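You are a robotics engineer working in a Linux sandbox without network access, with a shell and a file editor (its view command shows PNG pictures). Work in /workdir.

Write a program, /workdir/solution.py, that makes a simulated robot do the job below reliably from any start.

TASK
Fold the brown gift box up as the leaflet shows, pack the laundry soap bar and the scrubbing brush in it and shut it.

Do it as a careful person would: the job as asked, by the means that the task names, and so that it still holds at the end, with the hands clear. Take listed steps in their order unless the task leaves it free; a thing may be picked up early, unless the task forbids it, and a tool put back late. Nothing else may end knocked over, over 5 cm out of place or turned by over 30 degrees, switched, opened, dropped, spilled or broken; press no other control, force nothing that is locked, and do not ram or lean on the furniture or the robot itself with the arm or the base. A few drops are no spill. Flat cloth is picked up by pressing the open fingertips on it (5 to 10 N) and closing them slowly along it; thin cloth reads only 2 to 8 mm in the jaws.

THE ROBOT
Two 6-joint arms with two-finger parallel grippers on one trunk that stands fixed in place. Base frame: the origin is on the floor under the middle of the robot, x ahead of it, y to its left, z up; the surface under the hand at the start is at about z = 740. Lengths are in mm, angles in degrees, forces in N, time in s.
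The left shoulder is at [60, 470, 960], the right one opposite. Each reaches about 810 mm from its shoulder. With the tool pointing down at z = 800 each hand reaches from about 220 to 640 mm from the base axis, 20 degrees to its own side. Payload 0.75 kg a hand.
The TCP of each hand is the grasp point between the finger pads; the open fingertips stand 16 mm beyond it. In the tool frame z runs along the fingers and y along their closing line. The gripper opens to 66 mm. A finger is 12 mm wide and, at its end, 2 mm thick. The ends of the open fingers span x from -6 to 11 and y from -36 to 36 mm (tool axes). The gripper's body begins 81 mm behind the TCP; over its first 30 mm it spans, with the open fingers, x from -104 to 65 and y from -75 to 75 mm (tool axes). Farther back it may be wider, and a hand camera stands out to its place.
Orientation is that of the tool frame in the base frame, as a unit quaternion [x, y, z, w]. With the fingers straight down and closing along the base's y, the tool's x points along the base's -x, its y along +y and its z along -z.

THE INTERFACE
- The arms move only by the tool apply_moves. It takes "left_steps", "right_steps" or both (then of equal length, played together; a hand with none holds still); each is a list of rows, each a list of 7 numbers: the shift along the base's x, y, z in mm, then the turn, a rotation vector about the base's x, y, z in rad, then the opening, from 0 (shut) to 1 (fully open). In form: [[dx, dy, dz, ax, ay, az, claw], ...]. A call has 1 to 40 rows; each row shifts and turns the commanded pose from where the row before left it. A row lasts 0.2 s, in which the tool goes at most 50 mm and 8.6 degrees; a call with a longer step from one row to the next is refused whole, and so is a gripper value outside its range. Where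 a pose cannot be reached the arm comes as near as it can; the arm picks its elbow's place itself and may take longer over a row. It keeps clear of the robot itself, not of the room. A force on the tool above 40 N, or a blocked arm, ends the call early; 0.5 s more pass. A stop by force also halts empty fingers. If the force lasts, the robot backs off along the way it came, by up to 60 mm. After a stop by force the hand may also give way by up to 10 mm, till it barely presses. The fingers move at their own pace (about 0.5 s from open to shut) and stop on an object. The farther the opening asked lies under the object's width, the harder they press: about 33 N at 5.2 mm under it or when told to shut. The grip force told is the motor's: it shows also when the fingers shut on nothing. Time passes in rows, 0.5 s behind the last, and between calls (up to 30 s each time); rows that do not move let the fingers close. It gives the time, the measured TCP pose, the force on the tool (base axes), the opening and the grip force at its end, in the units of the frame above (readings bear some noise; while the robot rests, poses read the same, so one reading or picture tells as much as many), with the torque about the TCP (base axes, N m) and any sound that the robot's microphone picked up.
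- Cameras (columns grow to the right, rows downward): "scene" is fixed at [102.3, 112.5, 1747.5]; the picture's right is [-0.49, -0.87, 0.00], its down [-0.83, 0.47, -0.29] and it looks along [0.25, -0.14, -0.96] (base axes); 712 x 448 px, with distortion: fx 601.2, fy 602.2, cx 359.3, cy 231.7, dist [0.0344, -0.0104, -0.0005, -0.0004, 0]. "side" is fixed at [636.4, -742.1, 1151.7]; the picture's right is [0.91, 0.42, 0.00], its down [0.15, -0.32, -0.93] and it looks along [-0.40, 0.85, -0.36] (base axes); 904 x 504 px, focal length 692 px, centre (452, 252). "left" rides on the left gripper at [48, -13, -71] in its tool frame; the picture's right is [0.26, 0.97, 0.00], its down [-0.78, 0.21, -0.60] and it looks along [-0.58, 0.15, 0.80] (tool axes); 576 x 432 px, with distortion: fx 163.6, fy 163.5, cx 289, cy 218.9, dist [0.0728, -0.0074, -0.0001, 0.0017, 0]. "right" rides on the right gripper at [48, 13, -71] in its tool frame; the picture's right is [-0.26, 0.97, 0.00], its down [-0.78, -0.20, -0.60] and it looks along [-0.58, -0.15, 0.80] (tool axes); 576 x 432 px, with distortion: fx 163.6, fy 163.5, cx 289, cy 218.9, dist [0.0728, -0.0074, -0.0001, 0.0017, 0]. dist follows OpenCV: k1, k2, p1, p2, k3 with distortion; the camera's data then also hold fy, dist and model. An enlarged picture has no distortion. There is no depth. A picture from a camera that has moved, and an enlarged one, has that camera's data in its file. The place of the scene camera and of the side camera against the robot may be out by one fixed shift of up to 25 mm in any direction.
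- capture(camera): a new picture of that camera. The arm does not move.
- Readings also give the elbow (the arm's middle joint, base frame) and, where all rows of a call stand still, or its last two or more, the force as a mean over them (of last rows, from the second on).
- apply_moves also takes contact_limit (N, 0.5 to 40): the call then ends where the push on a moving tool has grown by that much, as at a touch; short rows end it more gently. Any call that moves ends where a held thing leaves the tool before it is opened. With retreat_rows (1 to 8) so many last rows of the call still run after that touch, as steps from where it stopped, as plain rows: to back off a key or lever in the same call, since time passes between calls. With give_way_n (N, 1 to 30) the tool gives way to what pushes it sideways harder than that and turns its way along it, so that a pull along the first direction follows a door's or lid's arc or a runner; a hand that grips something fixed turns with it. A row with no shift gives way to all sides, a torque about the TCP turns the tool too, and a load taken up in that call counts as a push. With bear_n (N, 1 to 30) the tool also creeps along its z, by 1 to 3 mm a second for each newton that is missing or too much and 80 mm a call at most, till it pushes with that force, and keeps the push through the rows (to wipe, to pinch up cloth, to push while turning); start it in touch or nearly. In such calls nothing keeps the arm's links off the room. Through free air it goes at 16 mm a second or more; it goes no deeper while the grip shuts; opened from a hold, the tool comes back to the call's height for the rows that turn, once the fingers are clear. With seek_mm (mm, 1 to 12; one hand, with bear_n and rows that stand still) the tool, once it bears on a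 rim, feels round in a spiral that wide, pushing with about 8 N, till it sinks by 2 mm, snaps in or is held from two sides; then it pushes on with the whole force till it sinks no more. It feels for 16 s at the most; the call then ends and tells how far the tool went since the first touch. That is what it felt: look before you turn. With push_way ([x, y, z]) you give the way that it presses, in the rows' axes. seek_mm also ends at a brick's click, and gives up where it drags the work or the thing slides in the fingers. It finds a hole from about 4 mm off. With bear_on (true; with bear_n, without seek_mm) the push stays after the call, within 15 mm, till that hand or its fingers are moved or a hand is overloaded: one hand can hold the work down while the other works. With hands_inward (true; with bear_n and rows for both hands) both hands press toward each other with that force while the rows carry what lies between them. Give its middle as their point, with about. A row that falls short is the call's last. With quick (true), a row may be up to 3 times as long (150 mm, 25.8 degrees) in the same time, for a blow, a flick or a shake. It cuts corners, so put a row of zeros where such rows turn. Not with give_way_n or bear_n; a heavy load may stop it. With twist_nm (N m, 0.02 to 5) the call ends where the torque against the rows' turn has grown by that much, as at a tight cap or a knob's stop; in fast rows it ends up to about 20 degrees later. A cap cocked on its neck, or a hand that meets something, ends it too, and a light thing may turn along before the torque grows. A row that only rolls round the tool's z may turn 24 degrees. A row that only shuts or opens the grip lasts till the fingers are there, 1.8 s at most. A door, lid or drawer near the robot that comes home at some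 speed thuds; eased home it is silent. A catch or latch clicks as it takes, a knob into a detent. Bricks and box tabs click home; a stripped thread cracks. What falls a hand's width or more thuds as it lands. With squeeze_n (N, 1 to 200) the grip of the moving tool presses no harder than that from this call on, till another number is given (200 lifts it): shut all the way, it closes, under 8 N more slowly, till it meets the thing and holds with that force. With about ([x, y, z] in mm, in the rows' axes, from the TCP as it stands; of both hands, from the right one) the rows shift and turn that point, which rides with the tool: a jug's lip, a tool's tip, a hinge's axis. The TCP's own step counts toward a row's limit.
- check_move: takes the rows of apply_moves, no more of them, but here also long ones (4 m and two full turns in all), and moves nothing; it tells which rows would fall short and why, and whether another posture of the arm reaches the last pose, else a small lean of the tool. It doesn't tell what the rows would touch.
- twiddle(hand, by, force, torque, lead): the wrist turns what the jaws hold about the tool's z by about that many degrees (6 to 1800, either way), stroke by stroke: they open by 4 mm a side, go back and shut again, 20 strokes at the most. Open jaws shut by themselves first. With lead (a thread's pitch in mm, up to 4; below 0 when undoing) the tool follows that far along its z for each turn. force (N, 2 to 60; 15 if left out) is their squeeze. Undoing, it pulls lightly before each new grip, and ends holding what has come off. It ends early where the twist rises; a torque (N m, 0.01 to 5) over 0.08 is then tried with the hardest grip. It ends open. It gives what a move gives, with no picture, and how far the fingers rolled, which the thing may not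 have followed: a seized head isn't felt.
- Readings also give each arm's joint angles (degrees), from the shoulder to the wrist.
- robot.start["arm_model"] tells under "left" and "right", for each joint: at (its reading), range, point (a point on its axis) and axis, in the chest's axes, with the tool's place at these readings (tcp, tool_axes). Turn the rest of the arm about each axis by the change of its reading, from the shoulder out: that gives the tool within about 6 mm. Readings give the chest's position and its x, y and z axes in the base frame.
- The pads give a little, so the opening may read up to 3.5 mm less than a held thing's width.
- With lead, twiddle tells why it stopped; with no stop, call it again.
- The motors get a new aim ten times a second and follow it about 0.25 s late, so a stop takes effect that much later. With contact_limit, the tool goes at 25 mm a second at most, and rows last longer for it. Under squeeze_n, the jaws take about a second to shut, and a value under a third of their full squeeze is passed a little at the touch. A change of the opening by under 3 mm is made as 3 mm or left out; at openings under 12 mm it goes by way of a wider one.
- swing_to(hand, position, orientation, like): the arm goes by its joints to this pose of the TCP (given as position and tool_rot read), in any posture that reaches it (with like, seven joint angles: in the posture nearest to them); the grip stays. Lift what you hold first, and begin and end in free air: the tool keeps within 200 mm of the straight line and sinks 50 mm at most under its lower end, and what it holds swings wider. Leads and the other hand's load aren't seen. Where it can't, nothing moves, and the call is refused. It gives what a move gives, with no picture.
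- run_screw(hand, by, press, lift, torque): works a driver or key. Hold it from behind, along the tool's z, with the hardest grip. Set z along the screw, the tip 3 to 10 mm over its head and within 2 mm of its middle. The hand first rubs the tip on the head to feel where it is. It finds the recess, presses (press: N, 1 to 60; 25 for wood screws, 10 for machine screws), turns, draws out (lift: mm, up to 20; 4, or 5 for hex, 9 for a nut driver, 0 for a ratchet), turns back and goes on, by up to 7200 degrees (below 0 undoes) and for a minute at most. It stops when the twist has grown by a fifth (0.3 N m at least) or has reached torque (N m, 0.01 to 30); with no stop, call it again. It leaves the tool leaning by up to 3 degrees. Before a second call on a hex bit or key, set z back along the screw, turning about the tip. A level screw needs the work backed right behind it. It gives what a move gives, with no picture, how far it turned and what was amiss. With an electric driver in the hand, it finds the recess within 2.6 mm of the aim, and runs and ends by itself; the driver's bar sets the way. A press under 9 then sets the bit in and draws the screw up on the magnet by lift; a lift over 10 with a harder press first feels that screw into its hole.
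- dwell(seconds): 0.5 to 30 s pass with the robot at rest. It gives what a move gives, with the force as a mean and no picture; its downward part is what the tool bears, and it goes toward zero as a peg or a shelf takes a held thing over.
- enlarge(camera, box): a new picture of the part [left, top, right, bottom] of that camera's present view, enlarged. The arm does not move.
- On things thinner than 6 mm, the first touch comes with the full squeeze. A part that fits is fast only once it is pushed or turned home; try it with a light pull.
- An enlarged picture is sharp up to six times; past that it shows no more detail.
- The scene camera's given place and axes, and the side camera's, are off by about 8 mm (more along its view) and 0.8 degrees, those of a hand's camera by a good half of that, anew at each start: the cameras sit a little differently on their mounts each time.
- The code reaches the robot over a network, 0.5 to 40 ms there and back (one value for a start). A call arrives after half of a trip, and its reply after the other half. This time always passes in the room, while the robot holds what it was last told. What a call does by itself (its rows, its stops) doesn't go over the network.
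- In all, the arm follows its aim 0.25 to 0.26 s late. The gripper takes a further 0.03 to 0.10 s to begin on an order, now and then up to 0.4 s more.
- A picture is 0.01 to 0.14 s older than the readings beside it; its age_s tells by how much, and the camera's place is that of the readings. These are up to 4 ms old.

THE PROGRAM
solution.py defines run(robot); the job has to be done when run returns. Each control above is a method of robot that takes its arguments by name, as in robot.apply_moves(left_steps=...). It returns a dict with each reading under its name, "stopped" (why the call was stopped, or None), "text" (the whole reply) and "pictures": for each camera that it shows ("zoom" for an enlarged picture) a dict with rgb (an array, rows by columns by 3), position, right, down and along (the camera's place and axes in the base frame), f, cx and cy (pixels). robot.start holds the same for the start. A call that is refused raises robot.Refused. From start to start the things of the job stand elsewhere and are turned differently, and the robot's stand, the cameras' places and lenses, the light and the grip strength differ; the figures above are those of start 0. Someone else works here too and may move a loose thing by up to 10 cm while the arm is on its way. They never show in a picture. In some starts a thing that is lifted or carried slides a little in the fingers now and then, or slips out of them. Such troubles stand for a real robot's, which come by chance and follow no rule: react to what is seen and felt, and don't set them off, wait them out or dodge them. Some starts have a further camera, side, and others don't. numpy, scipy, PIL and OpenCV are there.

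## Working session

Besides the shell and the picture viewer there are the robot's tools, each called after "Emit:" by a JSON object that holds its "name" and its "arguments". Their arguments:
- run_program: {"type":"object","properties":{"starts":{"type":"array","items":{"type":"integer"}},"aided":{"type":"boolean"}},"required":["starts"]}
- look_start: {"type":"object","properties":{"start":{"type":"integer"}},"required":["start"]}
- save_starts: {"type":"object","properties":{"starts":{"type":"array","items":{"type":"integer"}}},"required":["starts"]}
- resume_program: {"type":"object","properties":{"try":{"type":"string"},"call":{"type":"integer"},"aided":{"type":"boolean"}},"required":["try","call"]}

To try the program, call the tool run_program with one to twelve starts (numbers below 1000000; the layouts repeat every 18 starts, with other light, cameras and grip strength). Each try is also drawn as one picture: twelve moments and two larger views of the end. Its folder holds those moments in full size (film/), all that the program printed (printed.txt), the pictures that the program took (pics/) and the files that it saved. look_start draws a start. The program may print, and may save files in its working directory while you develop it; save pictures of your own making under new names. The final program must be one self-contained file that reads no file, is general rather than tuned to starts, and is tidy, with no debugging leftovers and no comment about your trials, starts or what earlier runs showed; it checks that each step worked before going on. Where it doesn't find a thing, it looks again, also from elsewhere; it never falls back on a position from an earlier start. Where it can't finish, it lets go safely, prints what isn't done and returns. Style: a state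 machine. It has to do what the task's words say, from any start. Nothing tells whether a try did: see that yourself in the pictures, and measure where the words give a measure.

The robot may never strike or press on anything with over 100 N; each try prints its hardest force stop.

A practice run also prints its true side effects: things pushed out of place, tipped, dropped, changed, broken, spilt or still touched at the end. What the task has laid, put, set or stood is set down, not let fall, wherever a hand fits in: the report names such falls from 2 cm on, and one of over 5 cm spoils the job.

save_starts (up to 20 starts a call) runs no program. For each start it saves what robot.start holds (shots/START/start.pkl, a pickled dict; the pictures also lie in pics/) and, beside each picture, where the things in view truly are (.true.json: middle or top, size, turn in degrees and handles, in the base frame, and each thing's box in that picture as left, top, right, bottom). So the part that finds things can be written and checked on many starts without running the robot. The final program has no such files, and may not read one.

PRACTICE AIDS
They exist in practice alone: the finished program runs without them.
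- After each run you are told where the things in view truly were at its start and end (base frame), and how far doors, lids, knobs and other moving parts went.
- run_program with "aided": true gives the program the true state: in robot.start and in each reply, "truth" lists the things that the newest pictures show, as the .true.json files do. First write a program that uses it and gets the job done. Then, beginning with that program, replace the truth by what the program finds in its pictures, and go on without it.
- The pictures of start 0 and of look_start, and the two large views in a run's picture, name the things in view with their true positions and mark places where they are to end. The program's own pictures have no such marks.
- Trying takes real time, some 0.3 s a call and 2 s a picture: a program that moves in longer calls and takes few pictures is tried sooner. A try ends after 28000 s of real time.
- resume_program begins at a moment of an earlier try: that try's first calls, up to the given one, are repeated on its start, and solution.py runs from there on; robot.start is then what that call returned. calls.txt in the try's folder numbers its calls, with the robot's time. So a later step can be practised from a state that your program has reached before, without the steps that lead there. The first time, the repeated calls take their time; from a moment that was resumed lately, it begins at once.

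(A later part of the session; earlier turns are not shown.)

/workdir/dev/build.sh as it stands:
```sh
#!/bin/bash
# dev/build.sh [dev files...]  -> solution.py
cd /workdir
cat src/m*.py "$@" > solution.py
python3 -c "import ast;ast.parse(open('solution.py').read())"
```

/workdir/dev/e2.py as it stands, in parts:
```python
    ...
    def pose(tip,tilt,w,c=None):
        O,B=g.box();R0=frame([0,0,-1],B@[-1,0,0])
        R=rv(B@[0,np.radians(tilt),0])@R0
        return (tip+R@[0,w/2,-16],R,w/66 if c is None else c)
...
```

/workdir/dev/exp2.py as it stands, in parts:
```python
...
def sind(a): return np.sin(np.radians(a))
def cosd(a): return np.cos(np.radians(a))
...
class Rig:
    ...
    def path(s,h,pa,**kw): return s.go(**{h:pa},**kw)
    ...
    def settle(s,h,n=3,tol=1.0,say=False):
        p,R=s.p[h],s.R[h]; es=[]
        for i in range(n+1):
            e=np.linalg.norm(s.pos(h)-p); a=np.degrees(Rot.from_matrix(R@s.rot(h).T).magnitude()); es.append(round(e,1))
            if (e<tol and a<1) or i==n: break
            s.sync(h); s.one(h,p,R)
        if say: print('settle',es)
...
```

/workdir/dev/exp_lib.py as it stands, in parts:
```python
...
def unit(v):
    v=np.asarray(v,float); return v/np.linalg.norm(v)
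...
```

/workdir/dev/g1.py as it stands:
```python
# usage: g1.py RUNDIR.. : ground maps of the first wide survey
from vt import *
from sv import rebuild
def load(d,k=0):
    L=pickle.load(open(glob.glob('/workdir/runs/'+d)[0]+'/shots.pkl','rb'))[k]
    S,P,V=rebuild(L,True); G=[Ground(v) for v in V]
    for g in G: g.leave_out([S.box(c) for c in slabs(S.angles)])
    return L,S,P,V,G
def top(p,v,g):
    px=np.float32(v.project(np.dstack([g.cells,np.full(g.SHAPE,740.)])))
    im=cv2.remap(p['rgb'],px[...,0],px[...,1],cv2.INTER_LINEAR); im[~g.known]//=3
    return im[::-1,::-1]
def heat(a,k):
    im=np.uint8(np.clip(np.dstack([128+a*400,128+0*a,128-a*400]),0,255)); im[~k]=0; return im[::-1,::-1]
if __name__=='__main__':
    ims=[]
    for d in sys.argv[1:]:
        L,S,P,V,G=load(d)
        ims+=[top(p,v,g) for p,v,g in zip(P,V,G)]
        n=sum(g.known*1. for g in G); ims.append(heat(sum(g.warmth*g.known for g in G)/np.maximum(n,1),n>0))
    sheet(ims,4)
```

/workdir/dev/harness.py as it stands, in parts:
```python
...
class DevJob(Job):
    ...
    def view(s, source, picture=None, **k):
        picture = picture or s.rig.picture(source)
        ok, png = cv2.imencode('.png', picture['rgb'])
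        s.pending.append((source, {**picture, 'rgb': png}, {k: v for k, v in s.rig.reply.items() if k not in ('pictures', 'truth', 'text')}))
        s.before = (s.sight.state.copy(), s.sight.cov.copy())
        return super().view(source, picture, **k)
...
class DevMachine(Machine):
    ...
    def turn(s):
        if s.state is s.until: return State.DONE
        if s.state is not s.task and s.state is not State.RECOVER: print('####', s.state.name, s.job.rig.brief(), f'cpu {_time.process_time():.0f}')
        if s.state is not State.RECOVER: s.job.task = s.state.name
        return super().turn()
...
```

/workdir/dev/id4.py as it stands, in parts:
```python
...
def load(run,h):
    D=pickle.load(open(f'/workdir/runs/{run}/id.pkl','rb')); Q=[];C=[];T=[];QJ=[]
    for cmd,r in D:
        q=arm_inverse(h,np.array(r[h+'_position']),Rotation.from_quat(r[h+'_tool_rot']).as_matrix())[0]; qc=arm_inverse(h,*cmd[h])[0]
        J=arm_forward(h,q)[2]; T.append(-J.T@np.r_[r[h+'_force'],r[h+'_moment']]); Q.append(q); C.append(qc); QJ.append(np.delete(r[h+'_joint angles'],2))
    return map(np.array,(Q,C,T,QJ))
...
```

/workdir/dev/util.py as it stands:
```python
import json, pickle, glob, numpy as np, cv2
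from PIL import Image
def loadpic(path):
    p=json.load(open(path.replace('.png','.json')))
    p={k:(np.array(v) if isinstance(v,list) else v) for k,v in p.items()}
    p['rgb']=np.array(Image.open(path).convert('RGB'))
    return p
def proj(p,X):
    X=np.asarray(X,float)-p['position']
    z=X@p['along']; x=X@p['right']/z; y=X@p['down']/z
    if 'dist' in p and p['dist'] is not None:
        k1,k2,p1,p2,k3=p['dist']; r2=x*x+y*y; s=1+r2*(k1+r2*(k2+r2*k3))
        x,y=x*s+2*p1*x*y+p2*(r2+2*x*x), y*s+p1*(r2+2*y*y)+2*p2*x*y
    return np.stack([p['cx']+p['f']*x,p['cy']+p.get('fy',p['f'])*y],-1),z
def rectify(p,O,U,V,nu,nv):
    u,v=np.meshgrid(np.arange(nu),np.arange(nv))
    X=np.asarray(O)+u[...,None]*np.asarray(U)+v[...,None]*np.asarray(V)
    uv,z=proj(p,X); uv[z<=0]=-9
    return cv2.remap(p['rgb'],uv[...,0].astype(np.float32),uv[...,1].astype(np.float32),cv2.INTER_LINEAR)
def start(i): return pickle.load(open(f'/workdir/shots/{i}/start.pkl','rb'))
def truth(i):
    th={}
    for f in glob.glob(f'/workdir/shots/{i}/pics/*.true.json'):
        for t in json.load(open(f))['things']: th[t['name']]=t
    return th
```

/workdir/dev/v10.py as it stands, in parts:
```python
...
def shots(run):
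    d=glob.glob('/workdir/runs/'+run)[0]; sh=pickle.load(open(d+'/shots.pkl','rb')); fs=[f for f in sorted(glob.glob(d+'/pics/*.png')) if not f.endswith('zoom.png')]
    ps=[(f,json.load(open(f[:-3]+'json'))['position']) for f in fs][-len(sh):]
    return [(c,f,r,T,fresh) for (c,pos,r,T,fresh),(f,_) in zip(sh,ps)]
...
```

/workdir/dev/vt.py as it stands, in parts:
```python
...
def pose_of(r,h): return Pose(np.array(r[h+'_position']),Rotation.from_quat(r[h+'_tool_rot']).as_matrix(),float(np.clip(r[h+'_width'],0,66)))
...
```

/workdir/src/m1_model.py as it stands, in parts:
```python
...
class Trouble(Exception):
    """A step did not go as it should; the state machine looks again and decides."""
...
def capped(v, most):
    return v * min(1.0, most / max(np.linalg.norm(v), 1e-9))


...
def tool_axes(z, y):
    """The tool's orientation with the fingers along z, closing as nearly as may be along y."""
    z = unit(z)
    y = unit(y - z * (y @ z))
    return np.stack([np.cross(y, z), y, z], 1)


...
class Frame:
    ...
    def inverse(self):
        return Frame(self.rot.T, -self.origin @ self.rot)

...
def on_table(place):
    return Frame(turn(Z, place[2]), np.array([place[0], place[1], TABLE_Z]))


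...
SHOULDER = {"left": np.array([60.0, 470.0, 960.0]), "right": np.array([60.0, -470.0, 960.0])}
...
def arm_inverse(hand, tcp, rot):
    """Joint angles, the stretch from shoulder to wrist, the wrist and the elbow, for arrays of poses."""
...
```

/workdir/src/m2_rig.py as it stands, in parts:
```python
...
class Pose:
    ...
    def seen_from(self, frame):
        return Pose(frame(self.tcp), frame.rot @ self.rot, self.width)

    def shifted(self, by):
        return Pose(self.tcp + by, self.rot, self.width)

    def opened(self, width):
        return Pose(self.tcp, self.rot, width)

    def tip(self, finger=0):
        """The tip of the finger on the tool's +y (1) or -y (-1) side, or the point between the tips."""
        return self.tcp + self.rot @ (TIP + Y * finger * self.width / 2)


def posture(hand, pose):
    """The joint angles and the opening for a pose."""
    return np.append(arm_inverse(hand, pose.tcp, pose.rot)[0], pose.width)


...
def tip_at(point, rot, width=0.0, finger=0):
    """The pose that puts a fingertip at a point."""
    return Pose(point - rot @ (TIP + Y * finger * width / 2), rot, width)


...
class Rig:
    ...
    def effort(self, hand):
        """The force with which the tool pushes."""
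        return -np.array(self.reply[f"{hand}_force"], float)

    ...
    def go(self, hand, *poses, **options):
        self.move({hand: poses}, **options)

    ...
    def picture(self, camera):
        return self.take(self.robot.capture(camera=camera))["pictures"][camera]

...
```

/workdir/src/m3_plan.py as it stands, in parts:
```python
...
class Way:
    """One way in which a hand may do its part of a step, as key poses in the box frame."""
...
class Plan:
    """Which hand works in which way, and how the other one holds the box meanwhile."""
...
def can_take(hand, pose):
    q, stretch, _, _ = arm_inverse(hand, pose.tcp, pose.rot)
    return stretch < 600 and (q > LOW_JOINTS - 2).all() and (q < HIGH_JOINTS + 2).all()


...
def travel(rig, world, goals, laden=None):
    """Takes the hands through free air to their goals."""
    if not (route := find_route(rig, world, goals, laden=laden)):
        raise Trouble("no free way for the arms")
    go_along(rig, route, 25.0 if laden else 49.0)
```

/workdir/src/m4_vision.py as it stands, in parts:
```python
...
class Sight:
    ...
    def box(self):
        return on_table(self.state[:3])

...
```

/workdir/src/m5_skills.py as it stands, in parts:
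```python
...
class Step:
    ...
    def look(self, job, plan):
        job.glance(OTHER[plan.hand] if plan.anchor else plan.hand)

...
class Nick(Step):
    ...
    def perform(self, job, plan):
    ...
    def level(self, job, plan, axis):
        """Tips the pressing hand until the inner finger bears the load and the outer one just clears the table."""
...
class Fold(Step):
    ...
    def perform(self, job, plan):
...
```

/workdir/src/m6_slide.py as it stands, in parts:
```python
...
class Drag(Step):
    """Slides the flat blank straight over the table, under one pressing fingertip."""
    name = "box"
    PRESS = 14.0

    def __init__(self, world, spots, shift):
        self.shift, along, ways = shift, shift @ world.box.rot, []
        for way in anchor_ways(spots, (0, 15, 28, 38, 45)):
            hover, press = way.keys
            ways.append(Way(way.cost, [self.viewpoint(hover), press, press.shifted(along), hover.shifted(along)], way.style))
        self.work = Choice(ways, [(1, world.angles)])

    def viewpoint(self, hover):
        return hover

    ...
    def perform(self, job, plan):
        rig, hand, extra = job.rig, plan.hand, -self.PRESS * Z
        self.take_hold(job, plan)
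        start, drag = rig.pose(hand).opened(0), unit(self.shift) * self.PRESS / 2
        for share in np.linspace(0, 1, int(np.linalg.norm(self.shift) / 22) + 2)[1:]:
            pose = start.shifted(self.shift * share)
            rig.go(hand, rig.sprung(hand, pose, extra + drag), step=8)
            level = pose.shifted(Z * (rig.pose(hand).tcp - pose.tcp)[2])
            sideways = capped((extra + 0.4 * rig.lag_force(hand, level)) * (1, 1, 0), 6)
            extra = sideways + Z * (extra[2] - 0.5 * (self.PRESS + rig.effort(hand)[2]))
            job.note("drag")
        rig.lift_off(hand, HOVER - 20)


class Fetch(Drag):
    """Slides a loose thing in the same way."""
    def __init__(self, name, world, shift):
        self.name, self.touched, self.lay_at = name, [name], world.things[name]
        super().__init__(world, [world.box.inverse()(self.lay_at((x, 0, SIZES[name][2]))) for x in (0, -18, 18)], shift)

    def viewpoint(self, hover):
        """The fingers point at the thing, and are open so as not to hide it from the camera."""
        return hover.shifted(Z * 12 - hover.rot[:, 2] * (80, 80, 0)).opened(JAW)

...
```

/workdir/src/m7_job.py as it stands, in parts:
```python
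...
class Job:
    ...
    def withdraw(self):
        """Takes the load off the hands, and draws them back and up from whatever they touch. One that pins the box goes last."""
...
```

```bash
cd /workdir; for f in $(grep -l 'Fetch brush' runs/07[0-5]*/printed.txt | grep -v 'start63'); do echo "-- $f"; grep -A9 -m1 '== Fetch brush' $f | sed -E 's/ A -?[0-9]+,.* t=/ t=/; s/\) fw=.* (p bar)/) \1/' | cut -c1-130 | grep -v '^== [^F]' | grep -v glance; done; sed -n '/^PLATFORM\|^SHOULDER\|^WRIST_TO_TCP\|^JOINT_\|^JAW/p' src/m1_model.py src/m2_rig.py; sed -n '/^def tip_at/,/^$/p;/^def tool_axes/,/^$/p' src/m*.py; grep -n -A22 '^FINGER_BALLS\|^def hand_balls' src/m1_model.py | head -60
```

```text
-- runs/070_start19/printed.txt
== Fetch brush right cost 1.3 z 5,0,-9 tip 99,-311,31
   spot 604,-104,120 true 595,-108,755,-58
   drag tip 77,-295,32 F -9,3,-13 t=40 #32 (353,105,32)  brush=573,-106,755,-58,0
   drag tip 60,-281,32 F -10,2,-12 t=42 #33 (353,105,32)  brush=551,-103,755,-58,0
   drag tip 42,-270,32 F -9,1,-12 t=43 #34 (353,105,32)  brush=530,-103,755,-57,0
   done t=50 #39 (353,105,32)  p bar=617,-288,754,18,0 brush=527,-105,755,-57,0 | err 7,3,-0 
   spot 536,-104,123 true 527,-105,755,-57
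   gripped 44.6 tip 33,-272,10 F 4,-0,-3 t=59 #46 (353,105,32)  brush=523,-107,755,-56,0
   done t=73 #58 (353,105,32)  p bar=617,-288,754,18,0 brush=574,-220,755,-154,0 | err 7,3,-0 
-- runs/070_start27/printed.txt
== Fetch brush right cost 2.7 z 5,3,-8 tip 344,-80,31
   spot 700,-180,120 true 696,-182,755,119
   drag tip 330,-86,38 F -8,-6,-13 t=1062 #806 (386,28,-20)  brush=678,-181,755,119,0
   drag tip 306,-91,37 F -7,-5,-14 t=1063 #807 (386,28,-20)  brush=655,-177,755,119,0
   drag tip 287,-97,37 F -7,-6,-12 t=1064 #808 (386,28,-20)  brush=634,-177,755,120,0
   drag tip 270,-104,37 F -7,-6,-12 t=1065 #809 (386,28,-20)  brush=617,-178,755,119,0
   drag tip 253,-112,37 F -7,-5,-13 t=1066 #810 (386,28,-20)  brush=598,-179,755,119,0
   drag tip 235,-120,37 F -6,-5,-13 t=1068 #811 (386,28,-20)  brush=578,-180,755,119,0
   done t=1074 #816 (386,28,-20) p bar=420,16,757,-109,0 brush=578,-180,755,119,0 | err 7,2,0 lfe+6 llw+15
-- runs/071_start19/printed.txt
== Fetch brush right cost 1.2 z 5,0,-9 tip 95,-328,31
   spot 604,-104,123 true 595,-108,755,-58
   drag tip 79,-315,31 F -8,4,-12 t=40 #31 (353,105,32)  brush=575,-106,755,-58,0
   drag tip 64,-300,31 F -8,1,-11 t=41 #32 (353,105,32)  brush=554,-102,755,-58,0
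   drag tip 47,-290,31 F -9,2,-12 t=42 #33 (353,105,32)  brush=535,-102,755,-58,0
   done t=50 #38 (353,105,32)  p bar=617,-292,754,17,0 brush=534,-101,755,-58,0 | err 7,3,-0 
   spot 540,-100,123 true 534,-101,755,-58
   gripped 45.7 tip 42,-271,12 F 6,0,-1 t=60 #46 (353,105,32)  brush=532,-103,755,-57,0
   done t=72 #57 (353,105,32)  p bar=617,-292,754,17,0 brush=556,-226,755,-154,0 | err 7,3,-0 
-- runs/071_start27/printed.txt
== Fetch brush right cost 3.0 z -6,0,-8 tip -120,350,31
   spot 712,-180,108 true 705,-179,755,109
   TROUBLE the brush has been moved t=1036 #770 (389,5,-141) 
   done t=1044 #776 (389,5,-141) p bar=370,-13,757,-49,0 brush=705,-179,755,109,0 | err 8,1,-0 iw+4 lfe+8 rfe-6
== Fetch brush right cost 3.1 z -7,0,-7 tip -122,359,31
   spot 712,-180,111 true 705,-179,755,109
   drag tip -110,360,33 F 9,-0,-14 t=1058 #787 (389,5,-141)  brush=691,-188,755,110,0
   drag tip -88,364,33 F 9,-1,-13 t=1060 #788 (389,5,-141)  brush=677,-204,755,110,0
   drag tip -66,366,33 F 8,-2,-13 t=1061 #789 (389,5,-141)  brush=661,-219,755,110,0
   drag tip -47,366,32 F 8,-2,-10 t=1062 #790 (389,5,-141)  brush=646,-231,755,110,0
-- runs/071_start37/printed.txt
== Fetch brush right cost 1.0 z 5,0,-9 tip 96,-312,31
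   spot 596,-108,123 true 595,-108,755,-58
   drag tip 95,-327,34 F -1,-4,-21 t=19 #14 (353,105,32)  brush=606,-127,755,-59,0
   drag tip 86,-358,34 F -8,-2,-12 t=20 #15 (353,105,32)  brush=614,-159,755,-61,0
   drag tip 76,-371,34 F -9,-2,-13 t=22 #16 (353,105,32)  brush=613,-174,755,-60,0
   drag tip 69,-384,34 F -6,-3,-13 t=22 #17 (353,105,32)  brush=613,-189,755,-60,0
   drag tip 62,-400,34 F -7,-3,-13 t=24 #18 (353,105,32)  brush=616,-207,755,-60,0
   drag tip 54,-419,34 F -7,-3,-12 t=25 #19 (353,105,32)  brush=619,-226,755,-60,0
   done t=32 #24 (353,105,32)  p bar=486,-139,754,98,0 brush=621,-227,755,-60,0 | err 4,-3,-0 
#### SIDES t=32 #24 (353,105,32)  p bar=486,-139,754,98,0 brush=621,-227,755,-60,0 cpu 3
-- runs/071_start45/printed.txt
== Fetch brush right cost 2.7 z 5,3,-8 tip 358,-50,31
   spot 704,-184,117 true 696,-181,755,119
   drag tip 347,-50,37 F -6,-3,-14 t=1100 #831 (370,7,-21)  brush=685,-179,755,118,0
   drag tip 323,-54,37 F -8,-6,-16 t=1101 #832 (370,7,-21)  brush=661,-175,755,119,0
   drag tip 302,-60,37 F -7,-6,-14 t=1102 #833 (370,7,-21)  brush=639,-174,755,119,0
   drag tip 282,-68,37 F -7,-6,-14 t=1103 #834 (370,7,-21)  brush=619,-174,755,119,0
   drag tip 265,-77,37 F -6,-7,-13 t=1104 #835 (370,7,-21)  brush=599,-176,755,118,0
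   drag tip 248,-85,37 F -6,-5,-13 t=1106 #836 (370,7,-21)  brush=581,-177,755,118,0
   done t=1112 #841 (370,7,-21) p bar=407,1,757,-111,0 brush=581,-177,755,118,0 | err 7,-3,0 wt-4 iw+5 rfe-5
-- runs/073_start50/printed.txt
== Fetch brush left cost 1.6 z -0,-6,-8 tip 165,-169,31
   spot 544,80,39 true 538,77,755,39
   drag tip 161,-194,34 F 0,-7,-16 t=62 #48 (313,175,18)  brush=537,48,755,39,0
   drag tip 154,-206,34 F 2,-10,-20 t=63 #49 (313,175,18)  brush=534,35,755,39,0
   drag tip 145,-222,34 F 1,-8,-17 t=64 #50 (313,175,18)  brush=531,17,755,39,0
   drag tip 134,-239,34 F 1,-9,-15 t=66 #51 (313,175,18)  brush=526,-2,755,39,0
   drag tip 125,-255,34 F 1,-9,-14 t=67 #52 (313,175,18)  brush=522,-21,755,39,0
   done t=74 #57 (313,175,18)  p bar=577,-222,754,56,0 brush=522,-22,755,39,0 | err 3,1,0 
   spot 524,-24,36 true 522,-22,755,39
-- runs/074_start55/printed.txt
== Fetch brush right cost 1.1 z 5,0,-9 tip 95,-313,31
   spot 600,-104,123 true 595,-108,755,-58
   drag tip 92,-341,34 F -4,-4,-12 t=20 #16 (353,105,32)  brush=610,-138,755,-59,0
   drag tip 84,-356,35 F -8,-4,-13 t=21 #17 (353,105,32)  brush=611,-154,755,-59,0
   drag tip 76,-368,34 F -7,-3,-15 t=22 #18 (353,105,32)  brush=611,-169,755,-59,0
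   drag tip 68,-385,34 F -8,-3,-13 t=23 #19 (353,105,32)  brush=613,-188,755,-59,0
   drag tip 62,-401,34 F -6,-3,-13 t=24 #20 (353,105,32)  brush=616,-204,755,-59,0
   drag tip 53,-421,34 F -8,-3,-13 t=25 #21 (353,105,32)  brush=620,-226,755,-59,0
   drag tip 46,-437,34 F -5,-3,-14 t=26 #22 (353,105,32)  brush=623,-243,755,-59,0
   drag tip 39,-455,34 F -5,-2,-12 t=28 #23 (353,105,32)  brush=626,-262,755,-59,0
-- runs/075_start73/printed.txt
== Fetch brush right cost 1.0 z 5,0,-9 tip 94,-288,31
   spot 600,-112,123 true 595,-107,755,-58
   drag tip 76,-288,34 F -10,0,-14 t=39 #33 (353,105,32)  brush=578,-113,755,-59,0
   drag tip 56,-280,34 F -9,-0,-12 t=40 #34 (353,105,32)  brush=558,-117,755,-59,0
   drag tip 36,-276,34 F -8,0,-12 t=42 #35 (353,105,32)  brush=538,-124,755,-59,0
   done t=47 #40 (353,105,32)  p bar=638,-286,754,17,0 brush=538,-124,755,-59,0 | err 7,-2,-0 
   spot 544,-128,123 true 538,-124,755,-59
   sure 1.00 of 369 tip 35,-294,48 F 6,0,-1 t=54 #46 (353,105,32) 
   gripped 42.9 tip 30,-292,7 F 3,0,-3 t=57 #49 (353,105,32)  brush=531,-128,757,-56,5
SHOULDER = {"left": np.array([60.0, 470.0, 960.0]), "right": np.array([60.0, -470.0, 960.0])}
JOINT_STIFFNESS = np.array([78.0, 260.0, 210.0, 55.0, 110.0, 20.0])  # N m per rad
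JOINT_PLAY = np.array([0.13, 0.8, 0.47, 0.17, 0.26, 0.17])
JOINT_SAG = np.array([0.0, 1.3, 0.15, 0.0, 0.0, 0.0])
JAW = 66.0
PLATFORM = ([-400, -590, 780], [172, 590, 843])
def tool_axes(z, y):
    """The tool's orientation with the fingers along z, closing as nearly as may be along y."""
    z = unit(z)
    y = unit(y - z * (y @ z))
    return np.stack([np.cross(y, z), y, z], 1)

def tip_at(point, rot, width=0.0, finger=0):
    """The pose that puts a fingertip at a point."""
    return Pose(point - rot @ (TIP + Y * finger * width / 2), rot, width)

237:FINGER_BALLS = np.array([(2, 4.5, -2, 9), (-4, 9, -20, 11), (7, 9, -20, 11), (-13, 15, -46, 14), (15, 15, -46, 14),
238-                         (0, 17, -66, 18)], float)
239-BODY_BALLS = np.array([*[(x, y, -88, 18) for x in (-9, 9) for y in (-63, -32, 32, 63)], (0, 0, -90, 24),
240-                       (48, 0, -86, 19), (-18, 0, -116, 34), (-60, 0, -122, 18), (-86, 0, -116, 26),
241-                       (-104, 0, -106, 26), (0, 0, -155, 36), (0, 0, -200, 38)], float)
242-FOREARM_BALLS = np.linspace(0.17, 1, 6)
243-HAND_RADII = np.concatenate([FINGER_BALLS[:, 3], FINGER_BALLS[:, 3], BODY_BALLS[:, 3]])
244-ARM_RADII = np.concatenate([HAND_RADII, np.full(len(FOREARM_BALLS), 36.0)])
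245-FINGER_COUNT = 2 * len(FINGER_BALLS)
246-
247-
248:def hand_balls(tcp, rot, width):
249-    """The centres of the hand's spheres for arrays of poses and openings."""
250-    side = np.concatenate([np.ones(len(FINGER_BALLS)), -np.ones(len(FINGER_BALLS)), np.zeros(len(BODY_BALLS))])
251-    local = np.concatenate([FINGER_BALLS[:, :3], FINGER_BALLS[:, :3] * (1, -1, 1), BODY_BALLS[:, :3]])
252-    local = local + np.multiply.outer(np.multiply.outer(np.asarray(width) / 2, side), Y)
253-    return local @ np.swapaxes(rot, -1, -2) + tcp[..., None, :]
254-
255-
256-def arm_balls(hand, tcp, rot, width):
257-    """The centres of the spheres of the hand and the forearm."""
258-    _, _, wrist, elbow = arm_inverse(hand, tcp, rot)
259-    forearm = wrist[..., None, :] + (elbow - wrist)[..., None, :] * FOREARM_BALLS[:, None]
260-    return np.concatenate([hand_balls(tcp, rot, width), forearm], -2)
261-
262-
263-def arm_gap(one, others):
264-    """The least gap between one arm's spheres (any number of poses) and each of the other arm's poses."""
265-    a = one.reshape(-1, 3).astype(np.float32) - np.float32([400, 0, 800])
266-    b = others.astype(np.float32) - np.float32([400, 0, 800])
267-    square = (b * b).sum(-1)[..., None] + (a * a).sum(-1) - 2 * b @ a.T
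268-    gaps = np.sqrt(np.maximum(square, 0)) - np.resize(ARM_RADII, len(a)).astype(np.float32)
269-    return (gaps.min(-1) - ARM_RADII).min(-1)
```

```bash
cd /workdir/dev; cat > g22.py <<'EOF'
from vt import *
I=lambda v: ','.join(f'{x:.0f}' for x in v)
for run,a,b in (('070_start19',30,33),('070_start27',803,807),('071_start27',784,788),('071_start45',828,832),('073_start50',46,49),('075_start73',31,34),('075_start63',733,738),('075_start63',791,799)):
    log=pickle.load(open(f'/workdir/runs/{run}/log.pkl','rb')); T={}; print(run)
    for k,(aim,r) in enumerate(log):
        for t in r.get('truth') or []: T[t['name']]=t
        if not a<=k<=b or 'left_position' not in r: continue
        B=T['scrubbing brush']; inv=on_table([*B['centre'][:2],B['yaw']]).inverse(); h='left' if '50' in run else 'right'; p=pose_of(r,h)
        print('  ',k,'in brush',I(inv(p.tip())),'F',I(-inv.rot@r[h+'_force']),'xz,yz',I(p.rot[2,:2]*100),'tilt',B['tilt'],'aim-read',I(inv.rot@(aim[h][0]-p.tcp)))
print(T['scrubbing brush'])
EOF
timeout 200 python3 g22.py
```

```text
070_start19
   30 in brush 4,3,29 F -1,5,-10 xz,yz 29,34 tilt 0 aim-read -7,3,-8
   31 in brush 4,2,29 F 0,-1,-12 xz,yz 29,34 tilt 0 aim-read -5,-3,-18
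   32 in brush 5,2,29 F -3,-9,-13 xz,yz 29,34 tilt 0 aim-read -23,-12,-36
   33 in brush 5,2,29 F -2,-10,-12 xz,yz 29,34 tilt 0 aim-read -18,-11,-32
070_start27
   803 in brush 28,-3,35 F 0,-4,-14 xz,yz 59,-24 tilt 0 aim-read -5,10,-25
   804 in brush 28,-3,35 F 0,4,-14 xz,yz 59,-24 tilt 0 aim-read -7,12,-29
   805 in brush 28,-3,35 F -0,-1,-14 xz,yz 59,-24 tilt 0 aim-read -8,10,-26
   806 in brush 28,-4,35 F 3,10,-13 xz,yz 59,-24 tilt 0 aim-read 10,17,-42
   807 in brush 28,-4,35 F 1,9,-14 xz,yz 58,-25 tilt 0 aim-read 3,17,-42
071_start27
   784 in brush -8,-0,31 F -0,-9,-9 xz,yz 47,52 tilt 0 aim-read -14,-3,-9
   785 in brush -8,-1,30 F -0,-6,-14 xz,yz 47,52 tilt 0 aim-read -9,7,-25
   786 in brush -8,-0,30 F 0,1,-15 xz,yz 47,52 tilt 0 aim-read -6,9,-30
   787 in brush -8,-1,30 F -3,9,-14 xz,yz 46,52 tilt 0 aim-read -28,11,-44
   788 in brush -8,-1,30 F -2,9,-13 xz,yz 47,51 tilt 0 aim-read -24,12,-42
071_start45
   828 in brush 26,-4,35 F -0,-10,-7 xz,yz 59,-23 tilt 0 aim-read -14,3,-5
   829 in brush 26,-4,35 F -0,-10,-8 xz,yz 60,-24 tilt 0 aim-read -14,5,-9
   830 in brush 26,-5,35 F -1,1,-14 xz,yz 60,-23 tilt 0 aim-read -14,15,-28
   831 in brush 26,-4,35 F 3,6,-14 xz,yz 60,-24 tilt 0 aim-read 7,21,-43
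   832 in brush 27,-6,35 F 2,10,-16 xz,yz 60,-24 tilt 0 aim-read 2,24,-48
073_start50
   46 in brush -16,-2,35 F 3,-8,-8 xz,yz 63,4 tilt 0 aim-read 3,6,-8
   47 in brush -16,-2,34 F 0,-1,-14 xz,yz 63,3 tilt 0 aim-read -5,15,-22
   48 in brush -15,-2,35 F -2,-6,-16 xz,yz 63,3 tilt 0 aim-read -22,12,-27
   49 in brush -15,-2,34 F -2,-10,-20 xz,yz 63,4 tilt 0 aim-read -23,13,-31
075_start73
   31 in brush -10,-0,29 F -1,5,-8 xz,yz 35,-30 tilt 0 aim-read -1,-3,-7
   32 in brush -10,0,29 F 0,2,-17 xz,yz 35,-30 tilt 0 aim-read 2,-11,-21
   33 in brush -10,0,29 F -0,-10,-14 xz,yz 33,-29 tilt 0 aim-read -10,-18,-35
   34 in brush -10,-0,29 F 0,-9,-12 xz,yz 33,-30 tilt 0 aim-read -6,-17,-31
075_start63
   733 in brush 29,-2,39 F 0,-9,-2 xz,yz 64,31 tilt 0 aim-read -15,-8,1
   734 in brush 28,-7,37 F 1,-7,-6 xz,yz 66,31 tilt 0 aim-read -14,-2,-6
   735 in brush 28,-8,37 F 0,-5,-8 xz,yz 67,31 tilt 0 aim-read -15,-1,-10
   736 in brush 28,-9,36 F -0,-0,-12 xz,yz 67,31 tilt 0 aim-read -18,7,-25
   737 in brush 60,6,35 F -2,7,-9 xz,yz 67,30 tilt 17 aim-read -25,12,-40
   738 in brush 36,21,6 F 2,11,-2 xz,yz 63,31 tilt 80 aim-read -19,10,-18
075_start63
   791 in brush 26,-7,36 F -3,-7,-2 xz,yz 68,-23 tilt 0 aim-read -20,0,4
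   792 in brush 24,-7,36 F -1,-1,-6 xz,yz 68,-24 tilt 0 aim-read -17,-0,-6
   793 in brush 22,-9,36 F -1,-5,-7 xz,yz 69,-24 tilt 0 aim-read -15,3,-9
   794 in brush 18,-8,36 F -2,-4,-13 xz,yz 69,-24 tilt 0 aim-read -13,11,-27
   795 in brush 15,-6,36 F -1,-4,-16 xz,yz 69,-24 tilt 0 aim-read -11,13,-32
   796 in brush 10,-3,36 F -0,-3,-16 xz,yz 69,-24 tilt 0 aim-read -11,12,-31
   797 in brush 41,2,36 F 2,5,-15 xz,yz 68,-24 tilt 0 aim-read -10,14,-44
   798 in brush 47,15,35 F 0,2,-15 xz,yz 69,-24 tilt 13 aim-read -8,11,-36
   799 in brush 62,21,6 F 2,8,4 xz,yz 66,-22 tilt 85 aim-read -15,-3,-0
{'name': 'scrubbing brush', 'centre': [736.0, -202.0, 755.0], 'size': [100.0, 44.0, 31.0], 'yaw': 127.0, 'tilt': 180, 'foot_top_z': [740.0, 771.0]}
```

```bash
cd /workdir; cat dev/resume.py; grep -n 'WRIST_TO_TCP =\|^TIP' src/*.py; cat > dev/t76.py <<'EOF'

def main(job):
    rig, name, hand = job.rig, 'brush', 'right'
    def rel(tag):
        B = rig.T['scrubbing brush']; inv = on_table([*B['centre'][:2], B['yaw']]).inverse(); p = rig.pose(hand)
        print('   ', tag, 'in brush', I(inv(p.tip())), 'F', I(inv.rot @ rig.effort(hand)), 'brush', I([*B['centre'], B['yaw'], B['tilt']]))
    job.note = rel
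    for lean, roll, sign in ((38, 0, -1), (38, 0, 1), (45, 0, -1), (45, 0, 1), (45, 180, -1), (45, 90, 1), (45, 25, -1), (45, -25, 1)):
        thing = job.world.things[name]; out = unit((thing.origin - SHOULDER[hand]) * (1, 1, 0))
        rot = tool_axes(out * sind(lean) - Z * cosd(lean), np.cross(Z, out)) @ turn(Z, roll)
        step = Fetch(name, job.world, out * sign * 30); inv = job.world.box.inverse()
        press = tip_at(thing((0, 0, 31)), rot); view = step.viewpoint(press.shifted(Z * 70))
        print('==', lean, roll, sign, 'xz,yz', I(rot[2, :2] * 100), 'q', I(posture(hand, press)), 'stretch', I([arm_inverse(hand, press.tcp, rot)[1]]))
        if not can_take(hand, press): continue
        plan = job.plan = Plan(0, hand, Way(0, [view.seen_from(inv), press.seen_from(inv)]))
        try:
            travel(rig, job.world, {hand: view}); rig.settle(hand, within=3, tries=1)
            try: step.look(job, plan)
            except Trouble as e: print(e); rig.go(hand, rig.aim[hand].opened(0))
            hold = step.take_hold
            def take_hold(job, plan): hold(job, plan); rel('held'); rig.picture(hand)
            step.take_hold = take_hold
            step.perform(job, plan)
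        except Trouble as e: print('TROUBLE', e); job.withdraw()
        if rig.T['scrubbing brush']['tilt'] > 20: break
EOF
python3 dev/resume.py 075_start63 728 && dev/build.sh dev/harness.py dev/saved.py dev/t76.py && echo built
```

```text
# usage: resume.py RUN CALL -> dev/saved.py (put it after harness.py in the build)
import sys,glob,pickle,base64
m=pickle.load(open(glob.glob('/workdir/runs/'+sys.argv[1]+'*')[-1]+'/marks.pkl','rb'))
if len(sys.argv)<3: print(list(m)); sys.exit()
open('/workdir/dev/saved.py','w').write('\nSAVED = %r\n'%base64.b64encode(pickle.dumps(m[int(sys.argv[2])])))
src/m1_model.py:191:TIP = np.array([3.2, 0.0, 16.0])
built
```

Emit:
{"name": "resume_program", "arguments": {"try": "075_start63", "call": 728, "aided": true}}

```text
start 63: the program ran to its end; ended at 1055 s after 49 calls; force stops 0; side effects: none; picture: runs/076_start63/film.png
truly, at the start (base frame, mm): brown gift box middle [405.0, 123.0, 741.0], turned 78.0 degrees; laundry soap bar middle [567.0, -108.0, 754.0], turned -90.0 degrees; brown gift box inside top [403.0, 124.0, 743.0], turned 78.0 degrees; scrubbing brush middle [696.0, -182.0, 755.0], turned 119.0 degrees; brown gift box back wall middle [302.0, 146.0, 741.0], turned to -0.0 degrees (shut 90.0, open 0.0); brown gift box lid middle [204.0, 167.0, 741.0], turned to -0.0 degrees (shut 90.0, open 0.0); brown gift box left back ear middle [279.0, 28.0, 741.0], turned to 0.0 degrees (shut 90.0, open 0.0); brown gift box left lid wing middle [178.0, 62.0, 741.0], turned to 0.0 degrees (shut 90.0, open 0.0); brown gift box left side middle [379.0, 6.0, 741.0], turned to 0.0 degrees (shut 90.0, open 0.0); brown gift box lid flap middle [111.0, 188.0, 741.0], turned to 0.0 degrees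 (shut 90.0, open 0.0); brown gift box right lid wing middle [224.0, 274.0, 741.0], turned to 0.0 degrees (shut 90.0, open 0.0); brown gift box right back ear middle [330.0, 262.0, 741.0], turned to 0.0 degrees (shut 90.0, open 0.0); brown gift box right side middle [431.0, 241.0, 741.0], turned to -0.0 degrees (shut 90.0, open 0.0); brown gift box front wall middle [508.0, 101.0, 741.0], turned to -0.0 degrees (shut 90.0, open 0.0); brown gift box left front ear middle [479.0, -16.0, 741.0], turned to -0.0 degrees (shut 90.0, open 0.0); brown gift box wall top middle [539.0, 94.0, 741.0], turned to -0.0 degrees (shut 90.0, open 0.0)
truly, at the end (base frame, mm): brown gift box middle [401.0, 32.0, 741.0], turned -21.0 degrees; laundry soap bar middle [438.0, 25.0, 757.0], turned -112.0 degrees; brown gift box inside top [402.0, 33.0, 743.0], turned -21.0 degrees; scrubbing brush middle [689.0, -187.0, 755.0], turned 119.0 degrees; brown gift box left lid wing middle [390.0, 237.0, 817.0], turned to 94.7 degrees (shut 90.0, open 0.0); brown gift box left back ear middle [369.0, 121.0, 770.0], turned to 93.4 degrees (shut 90.0, open 0.0); brown gift box left side middle [316.0, 65.0, 770.0], turned to 89.5 degrees (shut 90.0, open 0.0); brown gift box lid middle [471.0, 212.0, 796.0], turned to -0.7 degrees (shut 90.0, open 0.0); brown gift box lid flap middle [497.0, 278.0, 849.0], turned to 50.9 degrees (shut 90.0, open 0.0); brown gift box back wall middle [438.0, 127.0, 754.0], turned to 25.5 degrees (shut 90.0, open 0.0); brown gift box right side middle [487.0, -2.0, 770.0], turned to 89.3 degrees (shut 90.0, open 0.0); brown gift box left front ear middle [317.0, -14.0, 770.0], turned to 89.6 degrees (shut 90.0, open 0.0); brown gift box right lid wing middle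 [549.0, 175.0, 817.0], turned to 93.4 degrees (shut 90.0, open 0.0); brown gift box right front ear middle [433.0, -59.0, 770.0], turned to 89.6 degrees (shut 90.0, open 0.0); brown gift box wall top middle [375.0, -37.0, 798.0], turned to 90.6 degrees (shut 90.0, open 0.0); brown gift box right back ear middle [486.0, 77.0, 770.0], turned to 90.1 degrees (shut 90.0, open 0.0)
truly, parts that move: brown gift box back wall turns from 90 (shut) to 0 (open) degrees: -0 at the start, -2.6 to 85 on the way, 25.5 at the end; brown gift box lid turns from 90 (shut) to 0 (open) degrees: -0 at the start, -1.4 to 13.3 on the way, -0.7 at the end; brown gift box left back ear turns from 90 (shut) to 0 (open) degrees: 0 at the start, -31.1 to 172 on the way, 93.4 at the end; brown gift box left lid wing turns from 90 (shut) to 0 (open) degrees: 0 at the start, 0 to 172 on the way, 94.7 at the end; brown gift box left side turns from 90 (shut) to 0 (open) degrees: 0 at the start, 0 to 149.7 on the way, 89.5 at the end; brown gift box lid flap turns from 90 (shut) to 0 (open) degrees: 0 at the start, 0 to 104.5 on the way, 50.9 at the end; brown gift box right lid wing turns from 90 (shut) to 0 (open) degrees: 0 at the start, 0 to 172 on the way, 93.4 at the end; brown gift box right back ear turns from 90 (shut) to 0 (open) degrees: 0 at the start, -78.2 to 172 on the way, 90.1 at the end
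```

```bash
cd /workdir; grep -v '^ *$' runs/076_start63/printed.txt | cut -c1-150; ls runs/076_start63/pics | grep png | tr '\n' ' '
```

```text
   NOTE 2.05 times; it has an f, cx and cy of its own
== 38 0 -1 xz,yz -62,0 q 24,64,44,-0,34,0,0 stretch 581
   spot 712,-180,123 true 696,-182,755,119
    held in brush -4,-16,39 F -1,-1,-14 brush 701,-181,755,119,0
    drag in brush -5,-15,38 F 1,11,-13 brush 690,-186,755,120,0
    drag in brush -4,-15,38 F 1,9,-15 brush 676,-193,755,120,0
== 38 0 1 xz,yz -62,0 q 24,57,59,0,26,-0,0 stretch 554
   spot 692,-192,123 true 676,-193,755,120
    held in brush -7,-15,38 F -0,3,-16 brush 681,-191,755,120,0
    drag in brush -7,-16,38 F -1,-11,-17 brush 695,-184,755,120,0
    drag in brush -7,-16,38 F -1,-12,-17 brush 709,-178,755,120,0
== 45 0 -1 xz,yz -71,-0 q 24,63,50,0,22,-0,0 stretch 571
   spot 724,-176,123 true 709,-178,755,120
    held in brush -5,-20,39 F -1,-6,-14 brush 711,-177,755,120,0
    drag in brush -2,-5,39 F 0,6,-16 brush 711,-177,755,120,0
    drag in brush -1,9,38 F 1,3,-15 brush 709,-178,758,120,7
== 45 0 1 xz,yz -71,0 q 24,57,62,0,16,-0,0 stretch 547
   spot 728,-176,123 true 709,-178,755,119
the brush has been moved
    held in brush -8,-20,39 F -0,-3,-15 brush 711,-177,755,119,0
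    drag in brush -10,-36,39 F 0,-5,-15 brush 711,-177,755,119,0
   NOTE right hand out of reach, approached as far as the arm can: row 1 (row 1: joint 2 at its end (1 is at the shoulder); short by 8.0 mm and 0.0 de
TROUBLE an arm fell short of its pose
== 45 180 -1 xz,yz 71,0 q 24,81,13,-0,40,180,0 stretch 606
== 45 90 1 xz,yz -0,71 q 23,81,13,0,41,90,0 stretch 608
== 45 25 -1 xz,yz -64,30 q 24,81,13,0,41,25,0 stretch 610
== 45 -25 1 xz,yz -64,-30 q 24,81,13,-0,41,-25,0 stretch 610
END t=1056 #777 (401,32,-21) fw=90? wt=91 iw=89? bw=26 l=-0.7 lf=51 ls=90 lfe=90 lbe=93 llw=95 rs=89 rfe=90 rbe=90 rlw=93 p bar=438,25,757,-112,0 brus
784_zoom.png 787_right.png 792_right.png 798_right.png 803_right.png 809_right.png 818_right.png 824_right.png 830_right.png 
```

```bash
cd /workdir; grep -B12 -A4 'TROUBLE' runs/075_start62/printed.txt | cut -c1-200; echo; grep -B5 -A1 'TROUBLE' runs/075_start65/printed.txt runs/075_start73/printed.txt -h | sed -E 's/ A -?[0-9]+,.* t=/ t=/; s/\) fw=.* (p bar)/) \1/' | cut -c1-170
```

```text
   press tip -62,50,20 F 9,1,-21 A 48,54,4 F -2,-0,-22 t=221 #175 (373,-27,-42) 
   press tip -62,50,20 F 9,-1,-26 A 48,54,4 F -4,-0,-22 t=221 #176 (373,-27,-42) 
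   press tip -62,50,20 F 9,-1,-26 A 48,54,4 F -4,-0,-22 t=221 #176 (373,-27,-42) 
   done t=229 #182 (373,-26,-42) ls=80 lfe=-28 lbe=-27 rs=89 rfe=-32 rbe=-35 p bar=309,-364,754,-177,0 brush=487,-254,755,-123,0 | err 4,-2,-0 
== Fold left side left cost 1.7 z 4,-5,-8 tip -114,53,50 anchor 45,50,3 -1,2,-10
   glance err 4,-1,-0 
   glance err 2,-1,-0 
   lag -3,3,-3 tip -100,50,48 F -1,1,-6 A 46,56,4 F -3,0,-23 t=247 #198 (373,-25,-42) ls=110
   lag -2,2,3 tip -92,50,44 F -1,1,-12 A 46,56,4 F -4,-2,-24 t=247 #199 (373,-25,-42) ls=120
   lag 1,-2,7 tip -85,50,40 F -1,2,-8 A 45,56,4 F -3,-2,-24 t=248 #200 (373,-25,-42) ls=129
   lag 4,-4,10 tip -77,50,32 F 1,2,-6 A 45,56,4 F -4,-3,-25 t=249 #201 (373,-25,-42) ls=141
   lag 6,-7,12 tip -70,51,23 F 8,-1,-8 A 45,56,4 F -3,-0,-22 t=250 #202 (373,-25,-42) ls=145 lfe=-29 lbe=-28
   TROUBLE stopped in row 2 (left hand): the force on the tool passed its limit at 40 N (the readings are from after the  t=252 #203 (375,-27,-42) ls=154 lfe=-57 lbe=-53
   done t=262 #211 (387,-42,-40) ls=91 lfe=-31 lbe=-28 rs=89 rfe=-32 rbe=-35 p bar=309,-364,754,-177,0 brush=487,-254,755,-123,0 | err 4,-2,-0 
#### EARS t=262 #211 (387,-42,-40) ls=91 lfe=-31 lbe=-28 rs=89 rfe=-32 rbe=-35 p bar=309,-364,754,-177,0 brush=487,-254,755,-123,0 cpu 36
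== TuckEar left back ear left cost 1.6 z 1,-2,-10 tip -103,88,23 anchor 25,-50,3 -1,2,-10
   glance err 4,-2,-0 

#### PACK t=953 #686 (350,-1,-150) p bar=384,-381,754,-167,0 brush=544,-367,755,-168,0 cpu 145
== Pack soap bar right cost 0.0 z 0,0,-10 tip 33,5,16
   spot 380,-380,12 true 384,-381,754,-167
   sure 0.59 of 326 tip 161,346,49 F 0,-1,-2 t=960 #690 (350,-1,-150) 
   gripped 47.7 tip 160,345,11 F 3,-1,-3 t=962 #692 (350,-1,-150) 
   TROUBLE the soap bar is not between the fingers t=965 #694 (350,-1,-150)  p bar=384,-378,754,-169,0
   done t=970 #700 (350,-1,-150) p bar=384,-378,754,-169,0 brush=544,-367,755,-168,0 | err -4,-0,0 lfe+7 rfe+7
== Pack brush right cost 0.4 z -1,-2,-10 tip -33,5,16
   spot 544,-364,15 true 544,-367,755,-168
   sure 1.00 of 346 tip 10,412,49 F 2,-0,-2 t=976 #705 (350,-1,-150) 
   gripped 44.3 tip 11,414,12 F -5,1,0 t=979 #707 (350,-1,-150)  brush=544,-365,756,-168,0
   TROUBLE the brush is not between the fingers t=982 #709 (350,-1,-150)  brush=551,-369,755,-148,0
   done t=988 #715 (350,-1,-150) p bar=384,-378,754,-169,0 brush=551,-369,755,-148,0 | err -4,-0,0 lfe+7 rfe+7
--
   done t=971 #699 (362,35,-20) p bar=638,-286,754,17,0 brush=334,48,758,-109,0 | err 9,-6,0 lfe+7 rfe-6
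== Pack soap bar right cost 0.5 z 0,4,-9 tip 33,5,16
   spot 644,-292,18 true 638,-286,754,17
   sure 0.36 of 372 tip 369,-208,51 F -1,-1,3 t=977 #705 (362,35,-20) 
   gripped 47.6 tip 364,-209,13 F 0,-0,-2 t=980 #707 (362,35,-20) 
   TROUBLE stopped in row 7 (right hand): the held thing left the tool; the commanded pose is now the measured one t=984 #709 (362,35,-20)  p bar=606,-204,754,29,0
   done t=990 #715 (362,35,-20) p bar=606,-204,754,29,0 brush=334,48,758,-109,0 | err 8,-5,0 lfe+7 rfe-6
```

```bash
cd /workdir; python3 - <<'EOF'
import glob,cv2,numpy as np,re,pickle
ims=[]
for r in ('075_start73','075_start57','075_start64'):
    S=pickle.load(open(f'runs/{r}/shots.pkl','rb'))
    n=int(re.search(r'#### SHUT t=\d+ #(\d+)',open(f'runs/{r}/printed.txt').read()).group(1))
    s=[s for s in S if s['calls']==n][-1]
    ims.append(np.hstack([cv2.resize(cv2.imdecode(p['rgb'],1)[...,::-1],(460,320)) for _,p,_ in s['views']]))
cv2.imwrite('/tmp/a.png',np.vstack(ims))
EOF
```

```text
(no output)
```

View /tmp/a.png

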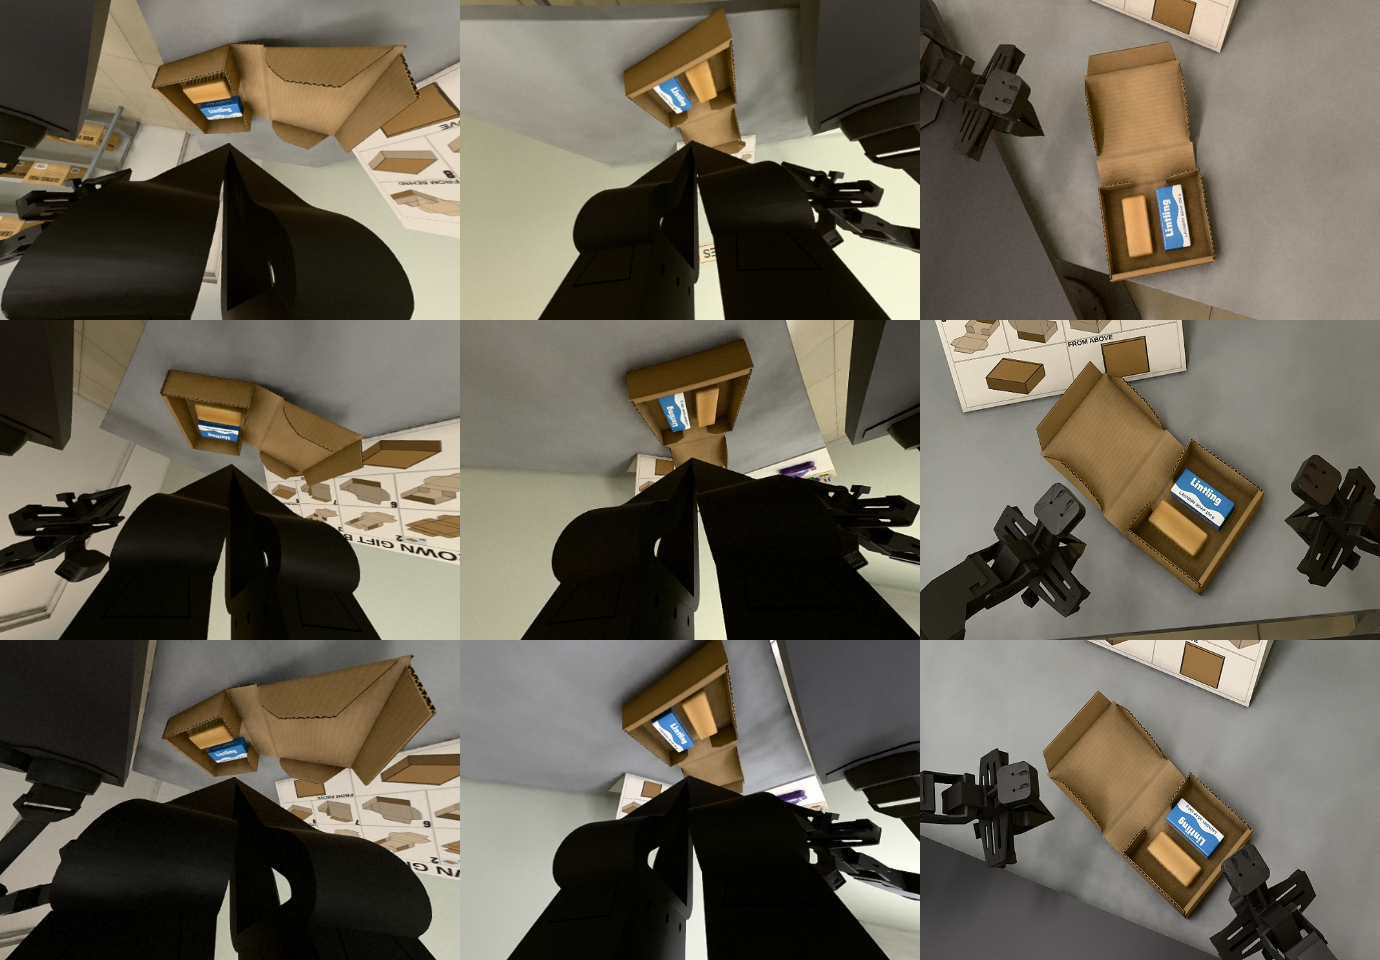

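```bash
cd /workdir; cat > dev/e77.py <<'EOF'
import sys; sys.path.insert(0,'/workdir/dev'); from ed import *
sub(S, '''    PRESS = 14.0

    def __init__(self, world, spots, shift):''', '''    PRESS = 14.0
    EDGEWAYS = 0.73  # a finger that slants more than this over its narrow edge has no grip

    def __init__(self, world, spots, shift):''')
sub(S, '''            ways.append(Way(way.cost, [self.viewpoint(hover), press, press.shifted(along), hover.shifted(along)], way.style))
''', '''            if abs(press.rot[2, 0] / press.rot[2, 2]) < self.EDGEWAYS:
                ways.append(Way(way.cost, [self.viewpoint(hover), press, press.shifted(along), hover.shifted(along)], way.style))
''')
sub(S, '''            sideways = capped((extra + 0.4''', '''            if level.tcp[2] < pose.tcp[2] - 14:
                raise Trouble(f"the finger has slipped off the {self.name}")
            sideways = capped((extra + 0.4''')
sub(S, 'for x in (0, -18, 18)]', 'for x in (0, -12, 12)]')
EOF
python3 dev/e77.py && dev/build.sh dev/harness.py && cd dev && { (timeout 500 python3 dry3.py 9 1 3 > /tmp/d1.txt 2>&1 &) ; timeout 500 python3 dry3.py 14 2 4 > /tmp/d2.txt 2>&1; sleep 20; cat /tmp/d1.txt /tmp/d2.txt | grep -v '^The box is\|corner' | sed -E 's/ [NFTSR][a-z]+[0-9]//g'; }
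```

```text
9 93s Park-so(688,-304,15)2 [C 367,90,63 0] [C 480,-60,18 0] [C 436,-60,-0 0] [C 570,-60,45 1] [C 390,30,-18 1] Psb2 Fetch-br(580,-172,123)3 Pb2
1 89s Park-so(624,-288,18)0 Fetch-br(540,-108,123)1 Park-br(576,-224,25)2 [C 422,75,59 0] [C 435,60,162 0] [C 435,-24,49 0] [C 435,-60,0 0] [C 570,-30,45 1] [C 390,30,-18 2] Psb1 Pb0
3 115s [D 320,100,-4 0] [C 412,30,63 0] [C 367,30,-27 1] [C 547,-90,36 1] [C 368,0,-27 1] Pb0 Psb0
14 95s Fetch-so(566,-65,78)1 Park-so(624,-288,18)2 Fetch-br(520,-17,36)2 Park-br(656,-192,25)2 [C 435,60,63 0] [C 435,30,171 0] [C 637,150,108 1] [C 367,30,-153 2] Psb1 [C 390,60,-180 0] Pb3
2 122s Park-br(640,-288,17)0 Fetch-so(544,-76,165)1 Park-so(656,-192,-5)2 [D 420,40,59 0] [C 458,60,162 0] [C 413,-30,9 2] [C 548,-30,45 1] [C 412,30,-18 1] Pb0 Psb2
4 90s [D 520,10,4 0] [C 457,0,45 1] [C 457,0,-36 1] [C 615,240,108 2] [C 457,0,-27 2] Pb1 Psb1
```

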